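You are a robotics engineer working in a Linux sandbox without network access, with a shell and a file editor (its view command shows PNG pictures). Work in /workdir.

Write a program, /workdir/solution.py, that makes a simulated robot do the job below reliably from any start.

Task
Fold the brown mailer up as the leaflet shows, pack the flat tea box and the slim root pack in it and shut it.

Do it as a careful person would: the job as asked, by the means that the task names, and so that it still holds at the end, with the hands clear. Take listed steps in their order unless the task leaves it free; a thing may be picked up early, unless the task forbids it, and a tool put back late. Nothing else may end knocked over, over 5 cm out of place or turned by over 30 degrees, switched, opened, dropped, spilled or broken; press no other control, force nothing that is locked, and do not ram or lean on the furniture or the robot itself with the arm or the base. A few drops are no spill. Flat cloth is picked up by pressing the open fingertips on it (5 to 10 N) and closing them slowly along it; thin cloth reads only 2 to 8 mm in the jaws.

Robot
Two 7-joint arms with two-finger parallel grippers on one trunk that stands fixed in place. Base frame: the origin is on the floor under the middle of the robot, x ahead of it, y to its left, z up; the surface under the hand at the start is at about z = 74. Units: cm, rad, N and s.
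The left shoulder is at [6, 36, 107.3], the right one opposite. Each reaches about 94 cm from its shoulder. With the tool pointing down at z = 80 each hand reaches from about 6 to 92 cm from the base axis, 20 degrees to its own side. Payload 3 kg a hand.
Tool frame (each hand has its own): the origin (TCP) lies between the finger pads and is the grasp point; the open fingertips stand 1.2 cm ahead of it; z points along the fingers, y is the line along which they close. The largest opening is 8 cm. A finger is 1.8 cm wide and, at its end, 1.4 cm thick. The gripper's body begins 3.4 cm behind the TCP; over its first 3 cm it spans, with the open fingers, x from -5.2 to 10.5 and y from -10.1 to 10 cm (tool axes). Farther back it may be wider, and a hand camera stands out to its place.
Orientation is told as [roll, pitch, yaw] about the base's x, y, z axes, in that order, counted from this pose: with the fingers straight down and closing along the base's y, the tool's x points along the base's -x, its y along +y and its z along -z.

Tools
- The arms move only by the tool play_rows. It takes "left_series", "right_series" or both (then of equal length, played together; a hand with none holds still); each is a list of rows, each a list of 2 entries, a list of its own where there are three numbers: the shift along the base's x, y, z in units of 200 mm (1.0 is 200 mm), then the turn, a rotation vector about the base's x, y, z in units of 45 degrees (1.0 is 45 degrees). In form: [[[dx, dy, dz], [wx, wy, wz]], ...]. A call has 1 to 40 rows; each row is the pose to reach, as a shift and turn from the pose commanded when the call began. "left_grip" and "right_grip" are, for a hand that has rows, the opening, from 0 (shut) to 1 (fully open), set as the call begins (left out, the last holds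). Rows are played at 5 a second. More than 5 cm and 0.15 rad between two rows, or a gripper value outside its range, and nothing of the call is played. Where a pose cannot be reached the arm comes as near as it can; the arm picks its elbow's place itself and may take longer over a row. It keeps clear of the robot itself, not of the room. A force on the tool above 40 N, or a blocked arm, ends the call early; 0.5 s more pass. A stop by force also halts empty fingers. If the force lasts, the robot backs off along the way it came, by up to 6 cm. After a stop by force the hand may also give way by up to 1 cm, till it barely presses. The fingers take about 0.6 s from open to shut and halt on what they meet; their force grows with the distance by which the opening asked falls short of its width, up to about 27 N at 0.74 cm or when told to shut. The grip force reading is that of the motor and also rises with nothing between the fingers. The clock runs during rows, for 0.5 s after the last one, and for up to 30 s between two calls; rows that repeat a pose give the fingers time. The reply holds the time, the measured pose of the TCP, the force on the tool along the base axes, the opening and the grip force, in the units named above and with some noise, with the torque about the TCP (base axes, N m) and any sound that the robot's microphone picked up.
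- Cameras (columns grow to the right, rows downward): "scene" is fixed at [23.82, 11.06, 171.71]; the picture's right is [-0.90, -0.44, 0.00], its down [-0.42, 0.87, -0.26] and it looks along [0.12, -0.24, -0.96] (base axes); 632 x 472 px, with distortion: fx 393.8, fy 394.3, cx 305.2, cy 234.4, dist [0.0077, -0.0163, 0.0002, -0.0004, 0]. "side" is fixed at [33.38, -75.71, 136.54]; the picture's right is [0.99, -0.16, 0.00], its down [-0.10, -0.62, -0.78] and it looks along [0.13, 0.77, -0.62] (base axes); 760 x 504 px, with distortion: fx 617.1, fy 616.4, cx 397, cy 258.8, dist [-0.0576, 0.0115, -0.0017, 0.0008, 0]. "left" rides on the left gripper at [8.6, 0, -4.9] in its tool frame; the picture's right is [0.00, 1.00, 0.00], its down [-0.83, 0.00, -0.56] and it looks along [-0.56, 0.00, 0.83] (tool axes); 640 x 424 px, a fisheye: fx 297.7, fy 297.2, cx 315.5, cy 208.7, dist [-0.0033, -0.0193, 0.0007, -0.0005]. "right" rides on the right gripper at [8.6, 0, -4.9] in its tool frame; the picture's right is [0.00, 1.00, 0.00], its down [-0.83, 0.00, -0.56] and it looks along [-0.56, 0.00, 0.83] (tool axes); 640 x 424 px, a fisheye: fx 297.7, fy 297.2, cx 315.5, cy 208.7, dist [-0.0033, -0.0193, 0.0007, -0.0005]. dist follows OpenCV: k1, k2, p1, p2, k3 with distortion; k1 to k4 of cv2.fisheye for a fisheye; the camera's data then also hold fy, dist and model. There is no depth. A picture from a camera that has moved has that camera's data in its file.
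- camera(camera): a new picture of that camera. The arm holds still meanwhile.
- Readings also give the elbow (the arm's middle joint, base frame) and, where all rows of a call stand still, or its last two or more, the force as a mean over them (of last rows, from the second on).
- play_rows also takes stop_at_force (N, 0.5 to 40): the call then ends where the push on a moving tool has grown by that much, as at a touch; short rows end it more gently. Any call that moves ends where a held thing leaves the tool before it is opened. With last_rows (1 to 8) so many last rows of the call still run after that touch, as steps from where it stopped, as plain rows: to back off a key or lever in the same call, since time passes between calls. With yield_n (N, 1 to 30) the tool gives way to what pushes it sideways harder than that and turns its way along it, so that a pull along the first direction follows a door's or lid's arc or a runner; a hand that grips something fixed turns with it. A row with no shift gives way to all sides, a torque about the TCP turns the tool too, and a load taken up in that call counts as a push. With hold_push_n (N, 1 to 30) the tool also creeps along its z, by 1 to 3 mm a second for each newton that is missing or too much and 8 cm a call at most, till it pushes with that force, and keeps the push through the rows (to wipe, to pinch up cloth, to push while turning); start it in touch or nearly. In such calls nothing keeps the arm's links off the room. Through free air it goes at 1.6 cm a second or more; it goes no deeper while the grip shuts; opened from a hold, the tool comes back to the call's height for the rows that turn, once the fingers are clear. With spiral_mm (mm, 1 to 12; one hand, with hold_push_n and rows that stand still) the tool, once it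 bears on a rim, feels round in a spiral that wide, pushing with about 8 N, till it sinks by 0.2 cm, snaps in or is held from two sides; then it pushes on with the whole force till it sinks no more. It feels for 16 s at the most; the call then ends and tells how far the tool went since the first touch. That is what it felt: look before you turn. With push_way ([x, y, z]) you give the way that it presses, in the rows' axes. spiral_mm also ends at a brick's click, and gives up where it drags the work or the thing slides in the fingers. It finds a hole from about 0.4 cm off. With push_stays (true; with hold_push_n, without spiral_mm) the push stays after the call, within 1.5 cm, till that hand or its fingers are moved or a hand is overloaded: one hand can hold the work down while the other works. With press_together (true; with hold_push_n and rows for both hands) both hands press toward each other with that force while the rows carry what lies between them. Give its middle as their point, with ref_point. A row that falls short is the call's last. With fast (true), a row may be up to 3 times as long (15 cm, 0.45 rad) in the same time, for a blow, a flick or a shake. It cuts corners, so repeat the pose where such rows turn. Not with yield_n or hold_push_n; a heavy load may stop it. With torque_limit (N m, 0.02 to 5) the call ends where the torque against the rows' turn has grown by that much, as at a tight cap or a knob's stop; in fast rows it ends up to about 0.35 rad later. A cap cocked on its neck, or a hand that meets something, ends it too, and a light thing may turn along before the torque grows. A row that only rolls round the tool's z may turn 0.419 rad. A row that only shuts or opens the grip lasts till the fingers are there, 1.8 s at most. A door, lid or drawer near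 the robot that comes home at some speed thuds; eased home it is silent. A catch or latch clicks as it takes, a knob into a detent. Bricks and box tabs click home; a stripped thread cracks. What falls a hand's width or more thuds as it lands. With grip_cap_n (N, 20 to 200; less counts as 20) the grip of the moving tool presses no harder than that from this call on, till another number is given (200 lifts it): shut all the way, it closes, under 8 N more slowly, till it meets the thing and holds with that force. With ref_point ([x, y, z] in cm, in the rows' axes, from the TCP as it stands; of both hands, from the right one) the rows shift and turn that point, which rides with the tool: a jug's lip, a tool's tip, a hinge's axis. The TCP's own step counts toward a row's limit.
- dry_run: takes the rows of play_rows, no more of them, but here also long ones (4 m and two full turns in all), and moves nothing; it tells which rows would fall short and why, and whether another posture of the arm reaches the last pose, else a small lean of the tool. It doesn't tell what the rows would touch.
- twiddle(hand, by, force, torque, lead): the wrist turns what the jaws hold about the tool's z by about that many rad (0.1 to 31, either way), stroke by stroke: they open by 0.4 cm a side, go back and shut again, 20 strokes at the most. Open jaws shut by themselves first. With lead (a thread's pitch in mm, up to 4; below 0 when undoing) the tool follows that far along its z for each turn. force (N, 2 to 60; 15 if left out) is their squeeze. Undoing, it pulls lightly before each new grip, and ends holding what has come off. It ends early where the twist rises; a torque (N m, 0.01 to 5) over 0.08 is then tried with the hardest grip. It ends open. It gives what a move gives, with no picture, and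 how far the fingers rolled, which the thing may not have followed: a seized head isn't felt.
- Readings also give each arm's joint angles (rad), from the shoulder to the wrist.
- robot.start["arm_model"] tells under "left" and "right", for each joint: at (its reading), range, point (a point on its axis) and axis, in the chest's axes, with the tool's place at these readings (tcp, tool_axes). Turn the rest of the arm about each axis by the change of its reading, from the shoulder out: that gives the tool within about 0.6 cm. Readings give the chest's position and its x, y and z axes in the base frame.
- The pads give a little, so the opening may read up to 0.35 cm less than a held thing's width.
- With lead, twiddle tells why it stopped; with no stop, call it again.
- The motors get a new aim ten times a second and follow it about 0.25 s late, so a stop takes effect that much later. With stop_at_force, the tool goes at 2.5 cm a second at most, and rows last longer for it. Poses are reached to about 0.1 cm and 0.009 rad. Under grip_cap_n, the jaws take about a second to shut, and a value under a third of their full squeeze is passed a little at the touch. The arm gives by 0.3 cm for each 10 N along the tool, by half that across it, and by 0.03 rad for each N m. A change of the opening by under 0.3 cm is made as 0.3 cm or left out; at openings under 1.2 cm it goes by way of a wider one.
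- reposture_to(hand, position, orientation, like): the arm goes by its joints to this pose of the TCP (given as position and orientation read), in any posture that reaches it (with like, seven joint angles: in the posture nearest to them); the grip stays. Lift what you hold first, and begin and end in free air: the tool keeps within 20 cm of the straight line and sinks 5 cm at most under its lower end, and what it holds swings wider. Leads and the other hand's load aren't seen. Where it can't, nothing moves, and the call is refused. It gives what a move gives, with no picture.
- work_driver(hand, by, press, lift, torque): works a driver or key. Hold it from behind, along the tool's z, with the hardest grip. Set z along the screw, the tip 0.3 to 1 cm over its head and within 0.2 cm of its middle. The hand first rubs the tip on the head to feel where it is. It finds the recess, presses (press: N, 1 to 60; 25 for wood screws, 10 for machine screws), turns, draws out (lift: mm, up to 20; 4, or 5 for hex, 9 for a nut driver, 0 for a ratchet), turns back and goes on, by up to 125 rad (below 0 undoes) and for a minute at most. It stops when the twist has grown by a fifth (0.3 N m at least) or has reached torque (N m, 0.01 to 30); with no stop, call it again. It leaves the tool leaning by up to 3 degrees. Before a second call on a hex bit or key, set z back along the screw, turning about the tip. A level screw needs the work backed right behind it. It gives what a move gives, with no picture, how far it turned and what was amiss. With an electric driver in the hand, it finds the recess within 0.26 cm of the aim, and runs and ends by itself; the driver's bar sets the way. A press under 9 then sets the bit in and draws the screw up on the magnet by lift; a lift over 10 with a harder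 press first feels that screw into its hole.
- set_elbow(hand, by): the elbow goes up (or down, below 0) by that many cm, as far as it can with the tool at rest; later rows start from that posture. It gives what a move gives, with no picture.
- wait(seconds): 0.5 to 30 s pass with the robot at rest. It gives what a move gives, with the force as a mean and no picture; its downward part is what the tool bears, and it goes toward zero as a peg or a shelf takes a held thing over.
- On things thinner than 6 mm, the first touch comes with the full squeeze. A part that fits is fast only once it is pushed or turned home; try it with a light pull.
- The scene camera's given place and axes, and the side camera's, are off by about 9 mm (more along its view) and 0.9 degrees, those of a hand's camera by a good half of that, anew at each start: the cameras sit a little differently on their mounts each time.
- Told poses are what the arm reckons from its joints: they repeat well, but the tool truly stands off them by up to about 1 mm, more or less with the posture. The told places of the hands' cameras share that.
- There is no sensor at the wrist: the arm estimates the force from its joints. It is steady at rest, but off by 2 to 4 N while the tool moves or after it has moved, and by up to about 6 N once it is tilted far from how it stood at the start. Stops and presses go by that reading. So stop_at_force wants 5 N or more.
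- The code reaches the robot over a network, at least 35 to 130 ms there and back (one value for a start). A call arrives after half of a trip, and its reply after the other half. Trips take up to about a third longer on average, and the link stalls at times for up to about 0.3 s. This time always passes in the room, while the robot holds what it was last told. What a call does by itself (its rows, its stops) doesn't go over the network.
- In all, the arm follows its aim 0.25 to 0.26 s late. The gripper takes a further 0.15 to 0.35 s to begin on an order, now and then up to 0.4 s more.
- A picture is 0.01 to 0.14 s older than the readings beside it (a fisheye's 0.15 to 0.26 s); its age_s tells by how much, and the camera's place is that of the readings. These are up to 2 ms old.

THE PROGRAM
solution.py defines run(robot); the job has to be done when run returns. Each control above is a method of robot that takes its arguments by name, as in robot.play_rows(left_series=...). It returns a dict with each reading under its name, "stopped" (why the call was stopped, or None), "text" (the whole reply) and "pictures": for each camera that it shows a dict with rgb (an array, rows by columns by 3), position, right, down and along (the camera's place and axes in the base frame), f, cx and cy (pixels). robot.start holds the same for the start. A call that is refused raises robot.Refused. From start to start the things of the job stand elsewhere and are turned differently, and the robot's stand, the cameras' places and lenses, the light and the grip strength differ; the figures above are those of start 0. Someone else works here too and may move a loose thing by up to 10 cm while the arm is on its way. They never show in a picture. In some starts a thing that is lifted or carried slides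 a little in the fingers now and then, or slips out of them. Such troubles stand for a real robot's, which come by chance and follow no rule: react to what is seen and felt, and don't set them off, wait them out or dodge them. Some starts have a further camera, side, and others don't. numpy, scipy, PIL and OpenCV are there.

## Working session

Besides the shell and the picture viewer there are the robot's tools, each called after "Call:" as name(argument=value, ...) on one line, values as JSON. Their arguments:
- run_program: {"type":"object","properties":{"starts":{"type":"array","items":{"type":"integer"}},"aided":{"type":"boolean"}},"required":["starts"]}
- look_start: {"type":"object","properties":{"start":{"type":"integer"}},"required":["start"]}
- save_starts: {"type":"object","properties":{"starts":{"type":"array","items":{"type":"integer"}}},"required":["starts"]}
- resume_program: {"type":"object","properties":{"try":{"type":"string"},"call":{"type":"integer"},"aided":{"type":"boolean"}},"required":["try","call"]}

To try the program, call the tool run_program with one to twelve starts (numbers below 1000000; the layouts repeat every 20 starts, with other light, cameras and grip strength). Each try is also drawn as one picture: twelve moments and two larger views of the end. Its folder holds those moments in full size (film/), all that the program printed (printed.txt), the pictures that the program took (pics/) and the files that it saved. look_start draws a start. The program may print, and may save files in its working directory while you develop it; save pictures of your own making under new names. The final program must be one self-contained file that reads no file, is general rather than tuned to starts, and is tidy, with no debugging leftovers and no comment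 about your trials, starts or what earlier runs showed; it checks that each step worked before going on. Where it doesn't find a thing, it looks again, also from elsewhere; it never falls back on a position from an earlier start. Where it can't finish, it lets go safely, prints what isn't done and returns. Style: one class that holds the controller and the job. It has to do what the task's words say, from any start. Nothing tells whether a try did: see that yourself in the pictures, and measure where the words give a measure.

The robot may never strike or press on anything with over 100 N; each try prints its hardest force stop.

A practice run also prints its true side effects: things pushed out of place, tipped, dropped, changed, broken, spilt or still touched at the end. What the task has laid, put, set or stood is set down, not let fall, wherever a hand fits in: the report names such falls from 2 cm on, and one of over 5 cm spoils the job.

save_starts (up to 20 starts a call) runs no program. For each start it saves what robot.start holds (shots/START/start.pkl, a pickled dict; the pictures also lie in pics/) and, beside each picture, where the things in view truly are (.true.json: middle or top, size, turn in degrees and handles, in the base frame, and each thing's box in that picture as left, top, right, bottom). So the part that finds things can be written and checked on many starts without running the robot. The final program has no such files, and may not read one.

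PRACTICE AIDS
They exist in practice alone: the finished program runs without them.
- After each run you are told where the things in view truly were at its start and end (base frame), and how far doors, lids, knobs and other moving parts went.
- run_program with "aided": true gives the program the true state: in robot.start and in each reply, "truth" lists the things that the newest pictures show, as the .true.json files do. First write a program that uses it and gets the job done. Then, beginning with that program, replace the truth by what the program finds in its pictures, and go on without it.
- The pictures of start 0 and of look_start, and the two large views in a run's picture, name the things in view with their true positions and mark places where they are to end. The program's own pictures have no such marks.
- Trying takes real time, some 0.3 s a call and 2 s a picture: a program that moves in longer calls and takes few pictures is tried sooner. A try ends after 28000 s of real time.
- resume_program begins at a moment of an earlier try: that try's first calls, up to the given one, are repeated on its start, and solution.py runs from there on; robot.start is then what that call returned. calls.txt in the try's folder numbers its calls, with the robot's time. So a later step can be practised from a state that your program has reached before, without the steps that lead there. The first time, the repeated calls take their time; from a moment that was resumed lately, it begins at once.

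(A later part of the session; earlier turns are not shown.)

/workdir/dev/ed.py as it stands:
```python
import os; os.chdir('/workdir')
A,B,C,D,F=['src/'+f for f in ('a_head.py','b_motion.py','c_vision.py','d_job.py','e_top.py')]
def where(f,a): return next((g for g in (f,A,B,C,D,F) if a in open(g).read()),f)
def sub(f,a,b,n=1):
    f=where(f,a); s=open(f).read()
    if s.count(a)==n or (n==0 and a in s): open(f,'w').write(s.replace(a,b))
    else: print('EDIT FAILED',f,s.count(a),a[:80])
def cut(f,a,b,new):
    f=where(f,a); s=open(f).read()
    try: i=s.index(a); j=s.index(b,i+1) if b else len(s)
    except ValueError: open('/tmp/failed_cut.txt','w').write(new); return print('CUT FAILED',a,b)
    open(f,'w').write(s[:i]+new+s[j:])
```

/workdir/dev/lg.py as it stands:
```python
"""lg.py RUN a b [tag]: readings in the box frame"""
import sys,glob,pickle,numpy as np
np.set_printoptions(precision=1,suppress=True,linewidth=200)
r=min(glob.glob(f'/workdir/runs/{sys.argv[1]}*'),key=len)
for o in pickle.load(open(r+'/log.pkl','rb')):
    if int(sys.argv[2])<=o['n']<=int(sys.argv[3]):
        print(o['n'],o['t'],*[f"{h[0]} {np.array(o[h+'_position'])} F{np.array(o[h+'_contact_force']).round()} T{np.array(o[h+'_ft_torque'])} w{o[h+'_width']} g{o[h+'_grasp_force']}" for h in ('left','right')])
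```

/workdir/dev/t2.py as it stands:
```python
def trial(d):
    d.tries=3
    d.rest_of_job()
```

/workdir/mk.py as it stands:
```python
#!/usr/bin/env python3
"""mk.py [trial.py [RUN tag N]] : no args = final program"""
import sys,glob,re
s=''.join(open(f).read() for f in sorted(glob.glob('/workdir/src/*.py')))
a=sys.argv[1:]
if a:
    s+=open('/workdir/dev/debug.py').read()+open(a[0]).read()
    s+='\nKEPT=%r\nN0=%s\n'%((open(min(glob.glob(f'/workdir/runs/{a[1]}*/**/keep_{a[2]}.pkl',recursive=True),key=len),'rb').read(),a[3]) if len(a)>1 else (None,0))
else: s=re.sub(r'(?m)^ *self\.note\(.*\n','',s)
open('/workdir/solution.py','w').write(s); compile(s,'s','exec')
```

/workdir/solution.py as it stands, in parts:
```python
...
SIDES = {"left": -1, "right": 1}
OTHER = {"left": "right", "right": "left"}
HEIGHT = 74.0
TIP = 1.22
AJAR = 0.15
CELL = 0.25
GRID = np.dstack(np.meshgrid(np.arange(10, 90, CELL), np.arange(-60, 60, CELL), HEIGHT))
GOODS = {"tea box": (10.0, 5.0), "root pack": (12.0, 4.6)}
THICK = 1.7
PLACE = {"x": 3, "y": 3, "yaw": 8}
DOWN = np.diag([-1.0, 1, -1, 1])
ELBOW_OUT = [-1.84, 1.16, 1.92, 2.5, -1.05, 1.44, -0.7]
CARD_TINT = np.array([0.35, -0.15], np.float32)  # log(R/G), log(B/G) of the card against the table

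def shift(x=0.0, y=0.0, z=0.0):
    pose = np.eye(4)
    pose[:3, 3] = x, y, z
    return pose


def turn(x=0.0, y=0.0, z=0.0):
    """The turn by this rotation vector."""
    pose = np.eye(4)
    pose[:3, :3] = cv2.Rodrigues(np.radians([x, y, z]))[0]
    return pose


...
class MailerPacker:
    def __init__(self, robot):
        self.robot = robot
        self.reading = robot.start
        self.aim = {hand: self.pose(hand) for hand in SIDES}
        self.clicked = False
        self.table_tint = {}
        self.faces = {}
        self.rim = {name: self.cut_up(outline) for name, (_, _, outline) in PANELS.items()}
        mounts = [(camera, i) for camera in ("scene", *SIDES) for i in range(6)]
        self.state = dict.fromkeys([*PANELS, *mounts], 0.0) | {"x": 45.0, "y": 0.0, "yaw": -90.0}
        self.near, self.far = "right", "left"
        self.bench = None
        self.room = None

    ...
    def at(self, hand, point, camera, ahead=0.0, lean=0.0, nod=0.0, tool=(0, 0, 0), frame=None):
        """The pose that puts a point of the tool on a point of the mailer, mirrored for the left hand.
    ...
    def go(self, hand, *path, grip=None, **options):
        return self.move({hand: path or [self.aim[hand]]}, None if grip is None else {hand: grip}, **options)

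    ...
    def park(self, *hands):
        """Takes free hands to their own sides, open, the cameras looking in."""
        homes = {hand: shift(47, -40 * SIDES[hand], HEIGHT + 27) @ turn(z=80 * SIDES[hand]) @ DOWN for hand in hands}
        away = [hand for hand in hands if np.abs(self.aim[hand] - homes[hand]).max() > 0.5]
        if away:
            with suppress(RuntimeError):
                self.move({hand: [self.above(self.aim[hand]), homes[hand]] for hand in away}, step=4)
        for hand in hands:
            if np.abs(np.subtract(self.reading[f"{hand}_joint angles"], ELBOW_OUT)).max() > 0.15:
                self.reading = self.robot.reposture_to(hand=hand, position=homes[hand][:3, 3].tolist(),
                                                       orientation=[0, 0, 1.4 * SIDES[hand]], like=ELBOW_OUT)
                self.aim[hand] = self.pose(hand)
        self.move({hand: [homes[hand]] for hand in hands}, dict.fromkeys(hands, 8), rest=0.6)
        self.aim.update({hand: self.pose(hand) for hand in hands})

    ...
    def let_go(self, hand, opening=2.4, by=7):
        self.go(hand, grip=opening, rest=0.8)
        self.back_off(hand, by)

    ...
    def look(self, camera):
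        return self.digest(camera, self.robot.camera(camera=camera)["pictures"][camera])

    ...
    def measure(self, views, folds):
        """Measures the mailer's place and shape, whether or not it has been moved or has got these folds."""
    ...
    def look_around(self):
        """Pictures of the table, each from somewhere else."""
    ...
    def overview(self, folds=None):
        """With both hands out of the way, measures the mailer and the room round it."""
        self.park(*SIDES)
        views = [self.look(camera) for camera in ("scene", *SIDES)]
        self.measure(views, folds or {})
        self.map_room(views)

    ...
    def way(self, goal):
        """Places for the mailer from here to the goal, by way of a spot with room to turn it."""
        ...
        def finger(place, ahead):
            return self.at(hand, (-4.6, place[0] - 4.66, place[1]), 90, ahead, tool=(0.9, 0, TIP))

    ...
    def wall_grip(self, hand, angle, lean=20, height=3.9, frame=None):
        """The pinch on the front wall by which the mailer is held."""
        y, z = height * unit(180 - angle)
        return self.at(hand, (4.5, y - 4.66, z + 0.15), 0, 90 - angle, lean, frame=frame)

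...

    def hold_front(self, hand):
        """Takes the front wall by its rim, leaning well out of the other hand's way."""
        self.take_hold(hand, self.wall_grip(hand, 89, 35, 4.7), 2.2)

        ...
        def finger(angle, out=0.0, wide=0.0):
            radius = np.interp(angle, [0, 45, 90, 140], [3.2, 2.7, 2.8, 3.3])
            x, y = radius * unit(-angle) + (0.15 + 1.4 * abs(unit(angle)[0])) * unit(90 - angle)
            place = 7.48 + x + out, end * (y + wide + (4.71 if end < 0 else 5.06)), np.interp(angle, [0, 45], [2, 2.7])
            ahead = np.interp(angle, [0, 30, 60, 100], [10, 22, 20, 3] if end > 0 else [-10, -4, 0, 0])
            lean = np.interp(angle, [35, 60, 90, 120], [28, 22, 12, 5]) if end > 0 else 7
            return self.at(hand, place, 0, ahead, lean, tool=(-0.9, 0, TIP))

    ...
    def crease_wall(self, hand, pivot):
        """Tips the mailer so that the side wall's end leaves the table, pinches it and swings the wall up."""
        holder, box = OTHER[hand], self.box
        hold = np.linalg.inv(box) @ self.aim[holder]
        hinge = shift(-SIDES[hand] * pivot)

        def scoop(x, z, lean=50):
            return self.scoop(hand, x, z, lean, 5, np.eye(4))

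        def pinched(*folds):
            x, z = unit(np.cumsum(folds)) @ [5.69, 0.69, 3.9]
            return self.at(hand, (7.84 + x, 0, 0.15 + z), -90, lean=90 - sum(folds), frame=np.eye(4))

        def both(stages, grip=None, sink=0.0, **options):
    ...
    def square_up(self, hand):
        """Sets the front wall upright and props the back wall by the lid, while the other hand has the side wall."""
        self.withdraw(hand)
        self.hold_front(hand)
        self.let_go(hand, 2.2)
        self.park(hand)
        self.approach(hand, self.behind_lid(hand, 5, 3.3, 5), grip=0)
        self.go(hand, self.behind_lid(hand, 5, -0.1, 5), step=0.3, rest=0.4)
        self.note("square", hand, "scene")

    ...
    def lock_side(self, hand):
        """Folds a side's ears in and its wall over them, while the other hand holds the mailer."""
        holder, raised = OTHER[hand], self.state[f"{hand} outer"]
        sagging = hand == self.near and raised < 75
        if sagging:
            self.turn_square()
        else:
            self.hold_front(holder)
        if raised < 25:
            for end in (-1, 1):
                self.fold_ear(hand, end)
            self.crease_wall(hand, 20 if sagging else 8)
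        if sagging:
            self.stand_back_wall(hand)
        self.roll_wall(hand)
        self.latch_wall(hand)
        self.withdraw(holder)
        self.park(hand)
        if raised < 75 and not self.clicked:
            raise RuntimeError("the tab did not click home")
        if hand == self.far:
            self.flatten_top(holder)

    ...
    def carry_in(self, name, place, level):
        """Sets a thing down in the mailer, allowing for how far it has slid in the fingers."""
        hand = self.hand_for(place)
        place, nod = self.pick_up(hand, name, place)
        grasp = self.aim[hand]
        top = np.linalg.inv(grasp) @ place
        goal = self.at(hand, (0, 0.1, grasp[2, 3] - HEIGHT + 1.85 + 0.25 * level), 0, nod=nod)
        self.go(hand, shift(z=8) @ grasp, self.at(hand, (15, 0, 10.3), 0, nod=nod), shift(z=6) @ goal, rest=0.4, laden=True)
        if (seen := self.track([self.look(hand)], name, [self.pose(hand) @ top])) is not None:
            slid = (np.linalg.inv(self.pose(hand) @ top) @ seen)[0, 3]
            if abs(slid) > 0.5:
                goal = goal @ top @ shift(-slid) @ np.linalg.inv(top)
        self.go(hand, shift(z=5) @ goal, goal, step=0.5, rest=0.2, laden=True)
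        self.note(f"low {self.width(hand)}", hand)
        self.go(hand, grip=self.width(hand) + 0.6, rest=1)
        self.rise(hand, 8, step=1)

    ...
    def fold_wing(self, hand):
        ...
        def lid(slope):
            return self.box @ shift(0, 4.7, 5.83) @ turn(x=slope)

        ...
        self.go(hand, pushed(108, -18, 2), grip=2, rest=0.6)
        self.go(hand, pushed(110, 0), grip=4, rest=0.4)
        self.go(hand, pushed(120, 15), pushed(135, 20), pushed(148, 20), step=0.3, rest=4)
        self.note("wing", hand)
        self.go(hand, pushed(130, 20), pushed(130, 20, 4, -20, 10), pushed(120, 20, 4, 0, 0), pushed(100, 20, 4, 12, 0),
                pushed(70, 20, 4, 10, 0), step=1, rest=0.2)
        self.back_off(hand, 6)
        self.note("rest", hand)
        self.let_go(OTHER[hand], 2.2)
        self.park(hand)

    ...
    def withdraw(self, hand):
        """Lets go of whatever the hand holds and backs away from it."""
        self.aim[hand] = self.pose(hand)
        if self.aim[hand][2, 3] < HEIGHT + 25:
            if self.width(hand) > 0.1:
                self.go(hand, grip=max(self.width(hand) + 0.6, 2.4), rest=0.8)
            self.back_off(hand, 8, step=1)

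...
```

```bash
cd /workdir && dev/nt 082_start2 . 105 | cut -c1-110
```

```text
28 measured 2 0.001 0 0 -0 0
KEEP 0 28 49.9
39 measured 2 0.001 0 -0 0 1
44 press -0.64 Fr(6,-8,21)
49 wedged f53 Fr(5,-2,19)
51 front 28 f138 Lfe-6 Rfe-6 Fl(0,-4,6) Fr(4,-2,19)
60 measured 2 0.002 78 0 0 1 f78 Lfe-1 Rfe-1
KEEP 1 60 122.8
68 offer tilt16 f51
73 creased e(0.12,-0.91,0.0) tilt34 f88 b-6 l-94 t127
80 press -0.64 f78 b6 l-9 t89 Fl(2,-3,16)
83 driven b139 l-111 t48 Lbe-9 Rbe-9 Fl(1,-4,17) Fr(-2,7,4)
95 measured 2 0.003 79 72 -67 72 b75 l-70 t71 Lbe-1 Rbe-1
KEEP 2 95 212.4
101 measured 2 0.002 87 69 -68 72 f87 b70
104 ear Rfe149
106 rest Rfe84
109 ear b73 Rbe139
111 rest b69 Rbe78
114 tipped tilt14 f78 Lo3 Lp3 Li3
119 hem tilt1 f86 Lo1 Lp1 Li1 Ro13 Rp14 Ri27
121 up Rfe89 Rbe89 Ro89 Rp-3 Ri2 Fl(-1,3,7)
126 rest Rfe84 Rbe78 Ro48 Rp1 Ri10
130 drag b88 Rbe92
138 span b87 l-79 Rbe82 Fl(-1,-1,16)
141 over Rfe90 Rbe90 Ro90 Rp64 Ri22 Fl(-2,-1,16)
143 down Rp98 Ri41 Fl(-2,-1,16)
145 2.2 1.9 2.29 77.41 Ri62 Fl(-2,-1,16) Fr(-4,-0,8)
147 1.5 1.9 1.84 77.42 Ro89 Rp85 Ri81 Fl(-1,-0,16) Fr(-6,-1,7)
149 1.5 2 1.68 77.44 Rp80 Ri89 Fl(1,0,16) Fr(-9,1,4)
151 0 2 0.92 77.43 Rp70 Ri110 Fl(1,1,15)
153 0.8 2 0.94 77.43 Fl(1,1,15)
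 >> 154 324.0 ['heard: click']
155 0.8 0.75 0.94 76.61 Rp88 Ri92 Fl(1,1,15) Fr(2,-0,16)
157 2 1.6 1.95 76.86 Ri90 Fl(1,1,15)
159 2 0.7 1.95 76.56 Ro90 Fl(1,1,15) Fr(4,-2,16)
171 measured 2 0.004 88 87 -74 72 82 90 88 86 91 l-76
KEEP 3 171 345.7
177 ear f89 b88 Lfe156
179 rest Lfe88
182 ear Lbe155
184 rest Lbe87
187 tipped e(0.45,0.09,-0.1) tilt16
192 hem tilt1 Lo13 Lp15 Li25
194 up tilt1 Lbe89 Lo90 Lp-2 Li0 Fr(1,2,7)
199 rest tilt1 Lbe87 Lo48 Lp3 Li9
202 over Lfe91 Lbe91 Lo90 Lp68 Li18
204 down Lp99 Li37
206 2.2 1.9 2.35 77.22 Li62
208 1.5 1.9 1.81 77.24 Lp80 Li87
210 1.5 2 1.68 77.29 Lp78 Li91
212 0 2 0.93 77.29 Lp71 Li109
214 0.8 2 0.94 77.3
 >> 215 426.3 ['heard: click']
216 0.8 0.75 0.94 76.58 Lp90 Li91 Fl(-4,-2,16)
218 2 1.6 1.95 76.85
220 2 0.7 1.95 76.57 Fl(-3,-1,15)
229 flat Rp90 Fr(6,-3,18)
235 measured 2 0.003 89 89 -73 72 88 90 89 89 90
KEEP 4 235 457.3
237 tea box 0.67 48.0 17.25 156 b91
238 tea box 0.62 48.0 17.25 168
239 tea box 0.91 44.0 -40.0 117
241 tea box 0.96 44.0 -40.0 117 b89
243 track 0.92 [ 0. -0. 0.] tea(34.0,-0.9,0.8,30,t0) roo(-23.1,1.0,0.8,73,t0)
247 track 0.89 [0.2 0. 0. ] tea(-0.0,0.1,8.7,0,t0)
249 low 4.84 tilt1 tea(-0.0,0.1,2.9,0,t0)
263 measured 2 0.013 89 89 -73 70 l-74 tea(-0.0,0.0,1.1,-0,t0)
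263 track 0.72 [-0. 0. 2.]
267 measured 2 0.005 90 88 -72 72 f91
KEEP 5 267 518.8
269 root pack 0.82 49.0 17.0 159
271 root pack 0.83 48.75 17.0 159 f89
273 track 0.90 [0.2 0. 0. ]
277 track 0.70 [ 0.6 -0. 0. ] roo(0.1,-0.0,8.9,1,t0)
279 low 4.54 roo(0.8,0.0,2.9,1,t0)
292 measured 2 0.006 90 89 -73 70
292 track 0.85 [0.8 0. 3.7]
296 measured 2 0.003 90 88 -72 72 f91
KEEP 6 296 573.9
307 wing f89 l-119 Lw162 tea(0.1,0.4,1.1,-1,t0) roo(0.7,-0.9,3.1,1,t11) Fr(4,-0,5)
310 rest l-74 Lw94
320 measured 2 0.004 90 89 -73 72 95 roo(0.8,-0.1,2.8,3,t0)
KEEP 7 320 621.3
331 wing l-120 Rw160 tea(-0.2,0.3,1.1,1,t0)
334 rest l-74 Rw93
343 measured 2 0.003 90 89 -73 71 96 roo(1.0,0.7,2.8,0,t0)
KEEP 8 343 670.6
347 corner Fl(-1,1,14)
352 flip b91 l41 Lp95 Li85 Fl(-1,0,14)
355 rest l9 Fl(-1,0,15)
364 measured 2 0.004 90 92 7 75
KEEP 9 364 711.1
368 corner Fl(-3,-1,14)
372 56 l32 t83 Fl(-3,-1,14)
374 50 l38 t97 Fl(-3,-1,14)
375 measured 2 0.002 89 92 38 96 Fl(-3,-1,14)
377 46 l43 t112 Fl(-3,-1,14)
379 42 l47 t119 Fl(-2,-1,14)
381 33 l54 t123 Fl(-3,-1,14)
383 24 l63 t113 Rw91 roo(1.1,0.5,3.6,1,t11) Fl(-3,-0,14)
385 15 l72 t107 Rw88 roo(0.7,0.7,2.8,0,t0) Fl(-2,-0,14) Fr(3,-1,6)
386 measured 2 0.006 89 91 71 94 Fl(-2,-0,14) Fr(3,-1,6)
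390 7 l83 t96
392 -1.5 l92 t88
396 pressed Fr(4,-1,8)
```

```bash
cd /workdir && for r in runs/07[789]* runs/082*; do [ -f $r/notes.txt ] && grep -qE "KEEP 6" $r/notes.txt && { echo == $r; awk '/KEEP 4/,/KEEP 6/' $r/notes.txt | sed -E 's/ e\([^)]*\)//' | grep -E "track|low" | sed -E 's/ +/ /g; s/^[0-9]+ //' | cut -c1-75 | paste -sd'|' | cut -c1-420; }; done
```

```text
== runs/077_start19
track 0.90 [ 0.2 -0. 0. ] tea(31.9,11.9,0.8,35,t0) roo(-28.1,1.1,0.8,-61,t0|track 0.89 [0.2 0. 0. ] tea(0.2,0.0,8.7,-1,t0)|low 4.83 tilt1 tea(0.2,0.1,2.9,-1,t1)|track 0.79 [-0. 0.2 2. ]|track 0.85 [ 0.4 -0. 0. ]|track 0.74 [0.4 0.2 0. ] roo(0.5,-0.0,8.9,-1,t0)|low 4.56 roo(0.6,0.0,2.9,-1,t0)|track 0.80 [0.8 0. 3.7]
== runs/078_start1
track 0.96 [0. 0. 0.] tea(28.7,-5.8,0.8,-78,t0) roo(-28.0,-0.8,0.8,-44,t0)|track 0.91 [0. 0. 0.] tea(-0.0,0.1,8.6,-1,t0)|low 4.83 tilt1 tea(0.0,0.2,2.8,-1,t0)|track 0.73 [0. 0. 2.]|track 0.87 [0.4 0. 0. ]|track 0.62 [ 0.4 -0. 0. ] roo(0.7,0.1,8.9,-1,t0)|low 4.54 roo(0.7,0.1,2.9,-1,t0)|track 0.81 [0.2 0.2 3.7]
== runs/078_start12
track 0.97 [0. 0. 0.] tea(36.7,1.0,0.8,-89,t0) roo(-12.9,12.7,0.8,-26,t0)|track 0.92 [-0. 0. 0.] tea(0.0,0.1,8.7,-0,t0)|low 4.75 tilt1 tea(0.0,0.1,2.7,-0,t0)|track 0.61 [0. 0. 2.]|track 0.89 [0.2 0. 0. ]|track 0.77 [ 0.4 -0.2 0. ] l-67 tea(1.5,0.1,1.1,-6,t0) roo(0.1,0.2,8.9,0,t0|low 4.54 tea(0.9,0.1,1.1,-6,t0) roo(0.1,0.2,3.0,0,t0)|track 0.77 [-0.82 0.06 3.7 ]
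== runs/078_start16
track 0.89 [-0. 0. 0.] tea(29.9,-2.0,0.8,83,t0) roo(-28.1,-8.7,0.8,-5,t0)|track 0.93 [0.2 0. 0. ] tea(-0.3,0.0,8.7,-1,t0)|low 4.84 tea(-0.3,0.1,2.9,-1,t0) Fr(1,-1,6)|track 0.65 [-4.4 0. 3.7]|track 0.88 [0.2 0. 0. ]|track 0.77 [0.6 0. 0. ] roo(-0.0,0.2,8.9,0,t0)|low 4.54 roo(0.6,0.1,3.0,0,t0)|track 0.84 [0.6 0.2 3.7]
== runs/079_start1
track 0.96 [0. 0. 0.] tea(28.4,-5.9,0.8,-78,t0) roo(-28.3,-0.6,0.8,-44,t0)|track 0.92 [ 0.2 0. -0. ] tea(0.1,0.1,8.8,0,t0)|low 4.83 tilt1 tea(-0.0,0.1,2.9,0,t1)|track 0.71 [0. 0. 2.]|track 0.88 [0.2 0. 0. ]|track 0.73 [0.6 0. 0. ] roo(0.4,0.0,9.0,-2,t0)|low 4.54 roo(0.9,0.1,3.0,-2,t0)|track 0.82 [0.8 0. 3.7]
== runs/079_start3
track 0.87 [0.2 0.2 0. ] tea(25.6,-1.1,0.8,-32,t0) roo(-35.1,-3.6,0.8,16,t0|track 0.87 [-0.8 0. 0. ] tea(-0.1,0.1,8.2,0,t1)|low 4.79 tea(-1.0,0.1,2.5,-1,t1)|track 0.70 [-1. 0. 2.]|track 0.88 [0.4 0. 0. ]|track 0.69 [0.6 0. 0. ] roo(0.2,0.1,8.9,1,t7)|low 4.59 roo(0.8,0.2,3.1,0,t7)|track 0.84 [ 0.8 -0.2 3.7]
== runs/079_start9
track 0.89 [0.2 0. 0. ] tea(30.2,-4.6,0.8,-77,t0) roo(-21.8,-9.0,0.8,77,t0)|track 0.90 [-0. 0. 0.] tea(0.1,0.1,8.7,0,t4)|low 4.88 tea(-0.0,0.1,3.1,0,t4) Fr(4,-1,9)|track 0.64 [-0.2 0. 2. ]|track 0.94 [0. 0. 0.]|track 0.71 [0. 0. 0.] roo(0.6,0.0,8.9,-0,t0)|low 4.52 roo(0.6,0.1,3.0,-0,t0)|track 0.84 [0.2 0.2 3.7]
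== runs/082_start0
track 0.95 [-0. 0. 0.] tea(31.0,-0.9,0.8,-69,t0) roo(-23.5,-6.1,0.8,-76,t0)|track 0.94 [ 0.2 -0.2 0. ] tea(-0.1,-0.0,8.7,-0,t0)|low 4.85 tilt1 tea(-0.1,0.1,2.9,-0,t0)|track 0.63 [-3.8 0.2 2. ]|track 0.82 [0.4 0. 0. ]|track 0.67 [0.2 0. 0. ] roo(0.6,0.1,9.0,-1,t0)|low 4.55 roo(0.6,0.1,3.0,-1,t0)|track 0.78 [0.2 0.2 3.7]
== runs/082_start2
track 0.92 [ 0. -0. 0.] tea(34.0,-0.9,0.8,30,t0) roo(-23.1,1.0,0.8,73,t0)|track 0.89 [0.2 0. 0. ] tea(-0.0,0.1,8.7,0,t0)|low 4.84 tilt1 tea(-0.0,0.1,2.9,0,t0)|track 0.72 [-0. 0. 2.]|track 0.90 [0.2 0. 0. ]|track 0.70 [ 0.6 -0. 0. ] roo(0.1,-0.0,8.9,1,t0)|low 4.54 roo(0.8,0.0,2.9,1,t0)|track 0.85 [0.8 0. 3.7]
== runs/082_start5
track 0.80 [0. 0. 0.] tea(33.5,10.4,0.8,82,t0) roo(-22.4,6.9,0.8,36,t0)|track 0.92 [ 0.2 0. -0. ] tea(0.0,0.1,8.7,-0,t0)|low 4.86 tilt1 tea(0.0,0.1,2.9,-0,t1)|track 0.61 [0. 0. 2.]|track 0.90 [ 0.2 -0. 0. ]|track 0.81 [ 0.4 -0.2 0. ] roo(0.3,0.1,8.9,0,t0)|low 4.55 roo(0.3,0.1,3.0,0,t0)|track 0.85 [0.2 0.2 3.7]
== runs/082_start8
track 0.86 [0. 0. 0.] tea(26.8,2.2,0.8,-42,t0) roo(-24.8,-6.6,0.8,-64,t0)|track 0.91 [0. 0. 0.] tea(0.1,0.1,8.7,-2,t0)|low 4.82 tilt1 tea(0.1,0.1,2.8,-2,t0)|track 0.63 [-0.2 0.2 2. ]|track 0.88 [0.2 0. 0. ]|track 0.76 [ 0.2 -0.2 0. ] roo(0.6,0.0,8.9,-1,t1)|low 4.54 roo(0.6,0.1,3.0,-1,t1)|track 0.83 [0.2 0.2 3.7]
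```

```bash
cd /workdir && dev/nt 082_start5 "drag" 22 | cut -c1-130; python3 dev/lg.py 082_start5 141 150 | cut -c1-170; for s in 0 8; do dev/nt 082_start$s "drag" 1; done
```

```text
131 drag b88 Rbe90
139 span l-83 Rbe82 Fl(-0,-1,18)
142 over Rfe90 Rbe90 Ro90 Rp65 Ri20 Fl(-0,-1,19)
144 down Rp98 Ri40 Fl(-1,-1,19)
 >> 145 307.9 ['stopped in row 6 (right hand): the held thing left the tool
147 2.2 1.9 2.21 77.14 b86 Rp86 Ri77 Fl(-2,0,21)
 >> 148 310.4 ['stopped in row 4 (right hand): the held thing left the tool
150 1.5 1.9 1.64 77.14 f84 b79 Rp76 Ri95 Fl(-3,-2,14)
152 1.5 2 1.38 77.19 Rp72 Ri102 Fl(-2,-3,14)
154 0 2 0.91 77.18 Rp68 Ri112 Fl(-2,-2,14)
156 0.8 2 0.94 77.19 Fl(-2,-2,14)
158 0.8 0.75 0.94 76.73 Rp72 Ri108 Fl(-2,-2,13) Fr(7,-0,22)
160 0 2 0.91 77.09 tilt1 Fl(-3,-3,14)
162 0.8 2 0.94 76.96 tilt1 Fl(-2,-3,14)
175 square tilt1 f88 b84 l-70 t74
 >> 176 353.4 ['heard: click']
177 0.8 0.75 0.96 76.65 b88 t72 Rp83 Ri97 Fr(2,-0,17)
179 2 1.6 2.05 76.83 Rp86 Ri94
181 2 0.7 2.05 76.55 Rp90 Ri90 Fr(2,-2,15)
192 measured 2 0.006 89 87 -68 73 84 83 87 82 91
KEEP 3 192 375.6
198 ear Lfe153
200 rest Lfe87
141 302.6 l [47.7  2.3 81.3] F[-1.  0. 19.] T[ 0.2 -0.1  0.1] w8.01 g0.0 r [ 47.  -11.4  79.8] F[ 0. -1.  4.] T[-0.1  0.1  0.1] w4.99 g0.6
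143 305.4 l [47.7  2.3 81.3] F[-1.  1. 19.] T[ 0.2 -0.1  0.2] w8.01 g0.0 r [47.1 -9.7 77.7] F[-0.  1.  2.] T[0.1 0.3 0.1] w4.03 g0.8
145 307.9 l [47.7  2.3 81.4] F[-2. -0.  4.] T[ 0.2 -0.4  0.1] w8.01 g0.2 r [ 47.1 -10.4  77.4] F[ 1. -0.  0.] T[-0.   0.2  0. ] w2.21 g1.0
146 308.7 l [47.7  2.3 81.3] F[ 0.  2. 21.] T[ 0.2 -0.2  0.2] w8.01 g0.0 r [ 47.  -10.4  77.1] F[ 3. -1.  1.] T[-0.1  0.3  0. ] w2.21 g1.6
148 310.4 l [47.6  2.3 81.4] F[-2.  2.  5.] T[ 0.3 -0.   0.1] w8.01 g0.0 r [ 47.  -10.7  77.2] F[ 1. -0. -0.] T[-0.1  0.2  0.1] w1.33 g4.2
149 311.7 l [47.6  2.3 81. ] F[-2.  3. 14.] T[ 0.3  0.4 -0. ] w8.01 g0.2 r [ 47.  -10.6  77.1] F[1. 3. 0.] T[-0.1  0.3 -0. ] w1.64 g1.2
130 drag b88 Rbe90
138 span l-80 Rbe83 Fl(-4,1,17)
130 drag b88 Lbe90
138 span l-81 Lbe82 Fr(1,1,17)
```

```bash
cd /workdir && cat > /tmp/e.py <<'E'
exec(open('/workdir/dev/ed.py').read())
sub(D,'if abs(slid) > 0.5:','if abs(slid) > 1.1:')
sub(D,'''    def hold_front(self, hand):''','''    def hold_front(self, hand, opening=1.7):''')
sub(D,'''self.wall_grip(hand, 89, 35, 4.7), 2.2)''','''self.wall_grip(hand, 89, 35, 4.7), opening)''')
sub(D,'''        self.withdraw(hand)
        self.hold_front(hand)
''','''        self.withdraw(hand)
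        self.hold_front(hand, 3)
''')
sub(D,'''            self.hold_front(holder)
''','''            self.hold_front(holder, 2.2)
''')
sub(D,'''self.let_go(OTHER[hand], 2.2)''','''self.let_go(OTHER[hand])''')
sub(C,'''        views = [self.look(camera) for camera in ("scene", *SIDES)]
        self.measure(views, folds or {})
''','''        views = [self.look(camera) for camera in CAMERAS]
        try:
            self.measure(views, folds or {})
        except RuntimeError:
            views = list(self.look_around())
            self.measure(views, folds or {})
''')
for f in (A,C,D): sub(f,'("scene", *SIDES)','CAMERAS',0)
sub(A,'''HEIGHT = 74.0
TIP = 1.22
AJAR = 0.15
CELL = 0.25
GRID = np.dstack(np.meshgrid(np.arange(10, 90, CELL), np.arange(-60, 60, CELL), HEIGHT))
GOODS = {"tea box": (10.0, 5.0), "root pack": (12.0, 4.6)}
THICK = 1.7
PLACE = {"x": 3, "y": 3, "yaw": 8}
DOWN = np.diag([-1.0, 1, -1, 1])
ELBOW_OUT = [-1.84, 1.16, 1.92, 2.5, -1.05, 1.44, -0.7]
''','''CAMERAS = "scene", "left", "right"
HEIGHT = 74.0  # of the table
TIP = 1.22  # from the TCP to the fingertips
AJAR = 0.15  # the opening at which the fingers are shut without squeezing
CELL = 0.25
GRID = np.dstack(np.meshgrid(np.arange(10, 90, CELL), np.arange(-60, 60, CELL), HEIGHT))
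GOODS = {"tea box": (10.0, 5.0), "root pack": (12.0, 4.6)}
THICK = 1.7  # of either of the goods
PLACE = {"x": 3, "y": 3, "yaw": 8}  # how far the mailer's place is doubted when it is measured
DOWN = np.diag([-1.0, 1, -1, 1])
ELBOW_OUT = [-1.84, 1.16, 1.92, 2.5, -1.05, 1.44, -0.7]  # the posture that keeps the arms apart
''')
sub(B,'''            if np.abs(np.subtract(self.reading[f"{hand}_joint angles"], ELBOW_OUT)).max() > 0.15:
                self.reading =''','''            if np.abs(np.subtract(self.reading[f"{hand}_joint angles"], ELBOW_OUT)).max() <= 0.15:
                continue
            with suppress(self.robot.Refused):
                self.reading =''')
E
python3 /tmp/e.py; ./mk.py; awk 'length>120{print FILENAME": "FNR": "$0}' solution.py; wc solution.py; python3 -m pyflakes solution.py 2>&1 | head
```

```text
solution.py: 461:         self.room = CELL * (cv2.distanceTransform(clear, cv2.DIST_L2, 3) - cv2.distanceTransform(1 - clear, cv2.DIST_L2, 3))
solution.py: 474:         return way(shift(*min((self.bench[:3, :2] @ [x, y] for x in range(-sideways, sideways + 1) for y in inward), key=cost)))
solution.py: 723:         self.go(hand, finger(0, 3, 1.6), finger(0, 0, 1.6), *map(finger, (0, 15, 30, 45, *range(60, 151, 10))), step=2, rest=3)
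solution.py: 745:             frames = [box @ hinge @ turn(y=-SIDES[hand] * tip * 440 / (20 + pivot)) @ np.linalg.inv(hinge) for _, tip in stages]
solution.py: 772:         self.go(hand, finger(7.8, 4.2, 5.6), finger(7.4, 2.8, 5.5), finger(7.4, 1.7, 5.4), finger(7.4, 2.15, 5.5), step=0.3)
solution.py: 904:         return shift(*place[:2, 3], HEIGHT + 2.05 + abs(nod) / 80) @ level @ turn(np.clip(roll, -7, 7), nod) @ DOWN, -nod
solution.py: 943:         self.go(hand, shift(z=8) @ grasp, self.at(hand, (15, 0, 10.3), 0, nod=nod), shift(z=6) @ goal, rest=0.4, laden=True)
solution.py: 990:             return self.at(hand, (6.7 + x, 5, z), -90, lean=lean, nod=nod, tool=(0.9, -opening / 2, TIP), frame=lid(slope))
 1137  7031 59181 solution.py
python3.13: No module named pyflakes
```

```bash
cd /workdir && cat > /tmp/e.py <<'E'
exec(open('/workdir/dev/ed.py').read())
sub(C,'''        self.room = CELL * (cv2.distanceTransform(clear, cv2.DIST_L2, 3) - cv2.distanceTransform(1 - clear, cv2.DIST_L2, 3))
''','''        outside, inside = (cv2.distanceTransform(area, cv2.DIST_L2, 3) for area in (clear, 1 - clear))
        self.room = CELL * (outside - inside)
''')
sub(C,'''        return way(shift(*min((self.bench[:3, :2] @ [x, y] for x in range(-sideways, sideways + 1) for y in inward), key=cost)))
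''','''        offsets = (self.bench[:3, :2] @ [x, y] for x in range(-sideways, sideways + 1) for y in inward)
        return way(shift(*min(offsets, key=cost)))
''')
sub(D,'''        self.go(hand, finger(0, 3, 1.6), finger(0, 0, 1.6), *map(finger, (0, 15, 30, 45, *range(60, 151, 10))), step=2, rest=3)
''','''        sweep = map(finger, (0, 15, 30, 45, *range(60, 151, 10)))
        self.go(hand, finger(0, 3, 1.6), finger(0, 0, 1.6), *sweep, step=2, rest=3)
''')
sub(D,'''            frames = [box @ hinge @ turn(y=-SIDES[hand] * tip * 440 / (20 + pivot)) @ np.linalg.inv(hinge) for _, tip in stages]
''','''            frames = [box @ hinge @ turn(y=share * tipped) @ np.linalg.inv(hinge) for _, share in stages]
''')
sub(D,'''        hinge = shift(-SIDES[hand] * pivot)
''','''        hinge, tipped = shift(-SIDES[hand] * pivot), -SIDES[hand] * 440 / (20 + pivot)
''')
sub(D,'''        self.go(hand, finger(7.8, 4.2, 5.6), finger(7.4, 2.8, 5.5), finger(7.4, 1.7, 5.4), finger(7.4, 2.15, 5.5), step=0.3)
''','''        drag = (7.8, 4.2, 5.6), (7.4, 2.8, 5.5), (7.4, 1.7, 5.4), (7.4, 2.15, 5.5)
        self.go(hand, *[finger(*place) for place in drag], step=0.3)
''')
sub(D,'''        return shift(*place[:2, 3], HEIGHT + 2.05 + abs(nod) / 80) @ level @ turn(np.clip(roll, -7, 7), nod) @ DOWN, -nod
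''','''        middle = shift(*place[:2, 3], HEIGHT + 2.05 + abs(nod) / 80)
        return middle @ level @ turn(np.clip(roll, -7, 7), nod) @ DOWN, -nod
''')
sub(D,'''        self.go(hand, shift(z=8) @ grasp, self.at(hand, (15, 0, 10.3), 0, nod=nod), shift(z=6) @ goal, rest=0.4, laden=True)
''','''        beside = self.at(hand, (15, 0, 10.3), 0, nod=nod)
        self.go(hand, shift(z=8) @ grasp, beside, shift(z=6) @ goal, rest=0.4, laden=True)
''')
sub(D,'''            return self.at(hand, (6.7 + x, 5, z), -90, lean=lean, nod=nod, tool=(0.9, -opening / 2, TIP), frame=lid(slope))
''','''            tip = 0.9, -opening / 2, TIP
            return self.at(hand, (6.7 + x, 5, z), -90, lean=lean, nod=nod, tool=tip, frame=lid(slope))
''')
E
python3 /tmp/e.py; ./mk.py dev/t2.py && python3 dev/post.py 1 4 | grep -v "hull\|/2" | cut -c1-150; ./mk.py; awk 'length>120{print FILENAME": "FNR": "$0}' solution.py; grep -n "note\|truth" solution.py
```

```text
multiprocessing.pool.RemoteTraceback: 
"""
Traceback (most recent call last):
  File "/workdir/dev/post.py", line 86, in rec
    out=sys.stdout; sys.stdout=open(os.devnull,'w'); r=fake.one(n); sys.stdout=out; return r
                                                       ~~~~~~~~^^^
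  File "/workdir/dev/fake.py", line 101, in one
    d=D(F); trial(d); return F.bad,d.robot.log,d.marks,F.leaf
            ~~~~~^^^
  File "solution.py", line 1254, in trial
  File "solution.py", line 1239, in rest_of_job
  File "solution.py", line 1234, in see_through
  File "solution.py", line 1156, in see_through
  File "solution.py", line 1138, in attempt
  File "solution.py", line 1233, in act
  File "solution.py", line 1002, in pack
  File "solution.py", line 966, in carry_in
  File "solution.py", line 948, in pick_up
TypeError: one.<locals>.D.find_good() takes 3 positional arguments but 4 were given
"""

The above exception was the direct cause of the following exception:

Traceback (most recent call last):
  File "/workdir/dev/post.py", line 107, in <module>
    pool=Pool(2); res=pool.map(rec,N); E=[r[0] for r in res]; print('time',res[0][1][-1]['t'],'calls',res[0][1][-1]['n'])
                      ~~~~~~~~^^^^^^^
TypeError: one.<locals>.D.find_good() takes 3 positional arguments but 4 were given
```

Call:
run_program(starts=[21,24])

```text
start 21: the program ran to its end; ended at 720 s after 330 calls; force stops 0; side effects: none; picture: runs/083_start21/film.png
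truly, at the start (base frame, cm): brown mailer middle [54.1, -4.2, 74.1], turned -86.0 degrees; flat tea box middle [42.6, -28.9, 74.8], turned 18.0 degrees; brown mailer inside top [54.5, -4.2, 74.3], turned -86.0 degrees; slim root pack middle [42.1, 28.0, 74.8], turned 52.0 degrees; brown mailer left inner wall middle [52.9, 12.7, 74.1], turned to -0.0 degrees (shut 90.0, open 0.0); brown mailer left wall top middle [53.1, 9.6, 74.1], turned to -0.0 degrees (shut 90.0, open 0.0); brown mailer left back ear middle [60.7, 5.8, 74.1], turned to 0.0 degrees (shut 90.0, open 0.0); brown mailer left outer wall middle [53.3, 6.4, 74.1], turned to -0.0 degrees (shut 90.0, open 0.0); brown mailer left lid wing middle [68.2, 5.6, 74.1], turned to 0.0 degrees (shut 90.0, open 0.0); brown mailer left front ear middle [46.1, 4.7, 74.1], turned to -0.0 degrees (shut 90.0, open 0.0); brown mailer back wall middle [61.6, -3.7, 74.1], turned to -0.0 degrees (shut 90.0, open 0.0); muslin middle [64.6, -37.4, 75.8], its own corners [[73.9, -37.6, 74.5], [69.1, -31.5, 74.1], [55.9, -31.9, 74.1], [62.6, -47.5, 74.1]], 23% lying open; brown mailer lid middle [68.9, -3.2, 74.1], turned to -0.0 degrees (shut 90.0, open 0.0); brown mailer right inner wall middle [55.3, -21.2, 74.1], turned to -0.0 degrees (shut 90.0, open 0.0); brown mailer right wall top middle [55.1, -18.1, 74.1], turned to -0.0 degrees (shut 90.0, open 0.0); brown mailer right back ear middle [62.1, -13.2, 74.1], turned to 0.0 degrees (shut 90.0, open 0.0)
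truly, at the end (base frame, cm): brown mailer middle [46.0, 2.2, 74.1], turned -85.0 degrees; flat tea box middle [46.0, 2.3, 75.1], turned 95.0 degrees; brown mailer inside top [46.4, 2.2, 74.3], turned -85.0 degrees; slim root pack middle [46.3, 2.3, 76.8], turned 96.0 degrees; muslin middle [64.6, -37.4, 75.8], its own corners [[73.9, -37.6, 74.5], [69.1, -31.5, 74.1], [55.9, -31.9, 74.1], [62.6, -47.5, 74.1]], 23% lying open; folded yellow t-shirt middle [47.8, 60.9, 76.9], turned -82.0 degrees; basket middle [53.6, -59.8, 76.5], turned -83.0 degrees; folded yellow t-shirt middle [49.5, 61.6, 74.9], turned -85.0 degrees; brown mailer left wall top middle [45.3, 9.7, 79.8], turned to 91.1 degrees (shut 90.0, open 0.0); brown mailer left outer wall middle [45.2, 10.0, 77.0], turned to 89.5 degrees (shut 90.0, open 0.0); brown mailer left back ear middle [47.9, 9.9, 76.8], turned to 89.4 degrees (shut 90.0, open 0.0); brown mailer left inner wall middle [45.3, 9.3, 77.1], turned to 88.2 degrees (shut 90.0, open 0.0); brown mailer left lid wing middle [45.5, 8.8, 77.6], turned to 91.8 degrees (shut 90.0, open 0.0); brown mailer left front ear middle [42.6, 9.4, 76.9], turned to 89.4 degrees (shut 90.0, open 0.0); steel platter middle [71.0, -57.8, 75.2], turned -83.0 degrees; brown mailer right wall top middle [46.6, -5.3, 79.9], turned to 90.5 degrees (shut 90.0, open 0.0)
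truly, parts that move: brown mailer left inner wall turns from 90 (shut) to 0 (open) degrees: -0 at the start, -0 to 108.1 on the way, 88.2 at the end; brown mailer left wall top turns from 90 (shut) to 0 (open) degrees: -0 at the start, -3.2 to 99.2 on the way, 91.1 at the end; brown mailer left back ear turns from 90 (shut) to 0 (open) degrees: 0 at the start, -8.3 to 157.9 on the way, 89.4 at the end; brown mailer left outer wall turns from 90 (shut) to 0 (open) degrees: -0 at the start, -0 to 90.5 on the way, 89.5 at the end; brown mailer left lid wing turns from 90 (shut) to 0 (open) degrees: 0 at the start, -1.5 to 160.9 on the way, 91.8 at the end; brown mailer left front ear turns from 90 (shut) to 0 (open) degrees: -0 at the start, -6.1 to 152.9 on the way, 89.4 at the end; brown mailer back wall turns from 90 (shut) to 0 (open) degrees: -0 at the start, -7.3 to 138.7 on the way, 91.1 at the end; brown mailer lid turns from 90 (shut) to 0 (open) degrees: -0 at the start, -123.2 to 91.5 on the way, 91.5 at the end
The mailer is folded, packed and shut.

start 24: the program ran to its end; ended at 410 s after 188 calls; force stops 0; side effects: none; picture: runs/083_start24/film.png
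truly, at the start (base frame, cm): brown mailer middle [44.4, -8.7, 74.2], turned -76.0 degrees; flat tea box middle [39.5, -33.8, 74.8], turned -168.0 degrees; brown mailer inside top [44.7, -8.6, 74.3], turned -76.0 degrees; slim root pack middle [44.6, 17.1, 74.8], turned 179.0 degrees; muslin middle [46.4, -52.9, 75.8], its own corners [[55.4, -55.3, 74.5], [52.2, -48.2, 74.1], [39.3, -45.5, 74.1], [42.2, -62.2, 74.1]], 23% lying open; brown mailer left lid wing middle [56.7, 3.3, 74.2], turned to -0.0 degrees (shut 90.0, open 0.0); brown mailer right inner wall middle [48.4, -25.2, 74.2], turned to 0.0 degrees (shut 90.0, open 0.0); leaflet middle [75.1, -18.4, 87.3], turned -110.0 degrees; brown mailer right wall top middle [47.7, -22.2, 74.2], turned to 0.0 degrees (shut 90.0, open 0.0); brown mailer tuck flap middle [65.5, -3.5, 74.2], turned to 0.0 degrees (shut 90.0, open 0.0); brown mailer left back ear middle [49.2, 2.3, 74.2], turned to 0.0 degrees (shut 90.0, open 0.0); brown mailer right outer wall middle [46.9, -19.1, 74.2], turned to -0.0 degrees (shut 90.0, open 0.0); brown mailer lid middle [58.8, -5.1, 74.2], turned to -0.0 degrees (shut 90.0, open 0.0); brown mailer right back ear middle [53.8, -16.2, 74.2], turned to -0.0 degrees (shut 90.0, open 0.0); brown mailer left inner wall middle [40.3, 7.8, 74.2], turned to 0.0 degrees (shut 90.0, open 0.0); brown mailer right front ear middle [39.5, -19.7, 74.2], turned to -0.0 degrees (shut 90.0, open 0.0)
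truly, at the end (base frame, cm): brown mailer middle [42.0, -8.3, 77.2], turned -92.0 degrees; flat tea box middle [39.5, -33.8, 74.8], turned -168.0 degrees; brown mailer inside top [42.4, -8.3, 77.0], turned -92.0 degrees; slim root pack middle [44.6, 17.1, 74.8], turned 179.0 degrees; folded yellow t-shirt middle [53.3, 46.6, 76.9], turned -96.0 degrees; folded yellow t-shirt middle [55.0, 46.9, 74.9], turned -98.0 degrees; muslin middle [46.4, -52.9, 75.8], its own corners [[55.4, -55.3, 74.5], [52.2, -48.2, 74.1], [39.3, -45.5, 74.1], [42.2, -62.2, 74.1]], 23% lying open; brown mailer right wall top middle [45.5, -15.9, 81.5], turned to 90.4 degrees (shut 90.0, open 0.0); brown mailer right front ear middle [41.5, -15.8, 81.0], turned to 89.4 degrees (shut 90.0, open 0.0); brown mailer right outer wall middle [43.7, -16.2, 79.3], turned to 89.5 degrees (shut 90.0, open 0.0); brown mailer right inner wall middle [43.7, -15.5, 79.4], turned to 88.9 degrees (shut 90.0, open 0.0); brown mailer right back ear middle [45.7, -15.9, 77.5], turned to 89.3 degrees (shut 90.0, open 0.0); brown mailer right lid wing middle [53.1, -17.3, 76.2], turned to 0.0 degrees (shut 90.0, open 0.0); brown mailer front wall middle [40.2, -8.3, 82.4], turned to 88.4 degrees (shut 90.0, open 0.0); brown mailer left inner wall middle [42.5, 8.7, 77.4], turned to 1.0 degrees (shut 90.0, open 0.0); leaflet middle [75.1, -18.4, 87.3], turned -110.0 degrees
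truly, parts that move: brown mailer left lid wing turns from 90 (shut) to 0 (open) degrees: -0 at the start, -0 to -0 on the way, -0 at the end; brown mailer right inner wall turns from 90 (shut) to 0 (open) degrees: 0 at the start, 0 to 111.4 on the way, 88.9 at the end; brown mailer right wall top turns from 90 (shut) to 0 (open) degrees: 0 at the start, -3 to 98.7 on the way, 90.4 at the end; brown mailer tuck flap turns from 90 (shut) to 0 (open) degrees: 0 at the start, 0 to 125.7 on the way, 71.3 at the end; brown mailer left back ear turns from 90 (shut) to 0 (open) degrees: 0 at the start, -8.5 to 0 on the way, -1 at the end; brown mailer right outer wall turns from 90 (shut) to 0 (open) degrees: -0 at the start, -0 to 90.4 on the way, 89.5 at the end; brown mailer lid turns from 90 (shut) to 0 (open) degrees: -0 at the start, -125.3 to 0.1 on the way, -75.8 at the end; brown mailer right back ear turns from 90 (shut) to 0 (open) degrees: -0 at the start, -8.5 to 139.9 on the way, 89.3 at the end
lock the right wall: the mailer is not to be seen
Not done: lock the right wall, lock the left wall, pack the tea box, pack the root pack, fold the left wing, fold the right wing, raise the lid, shut the lid
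```

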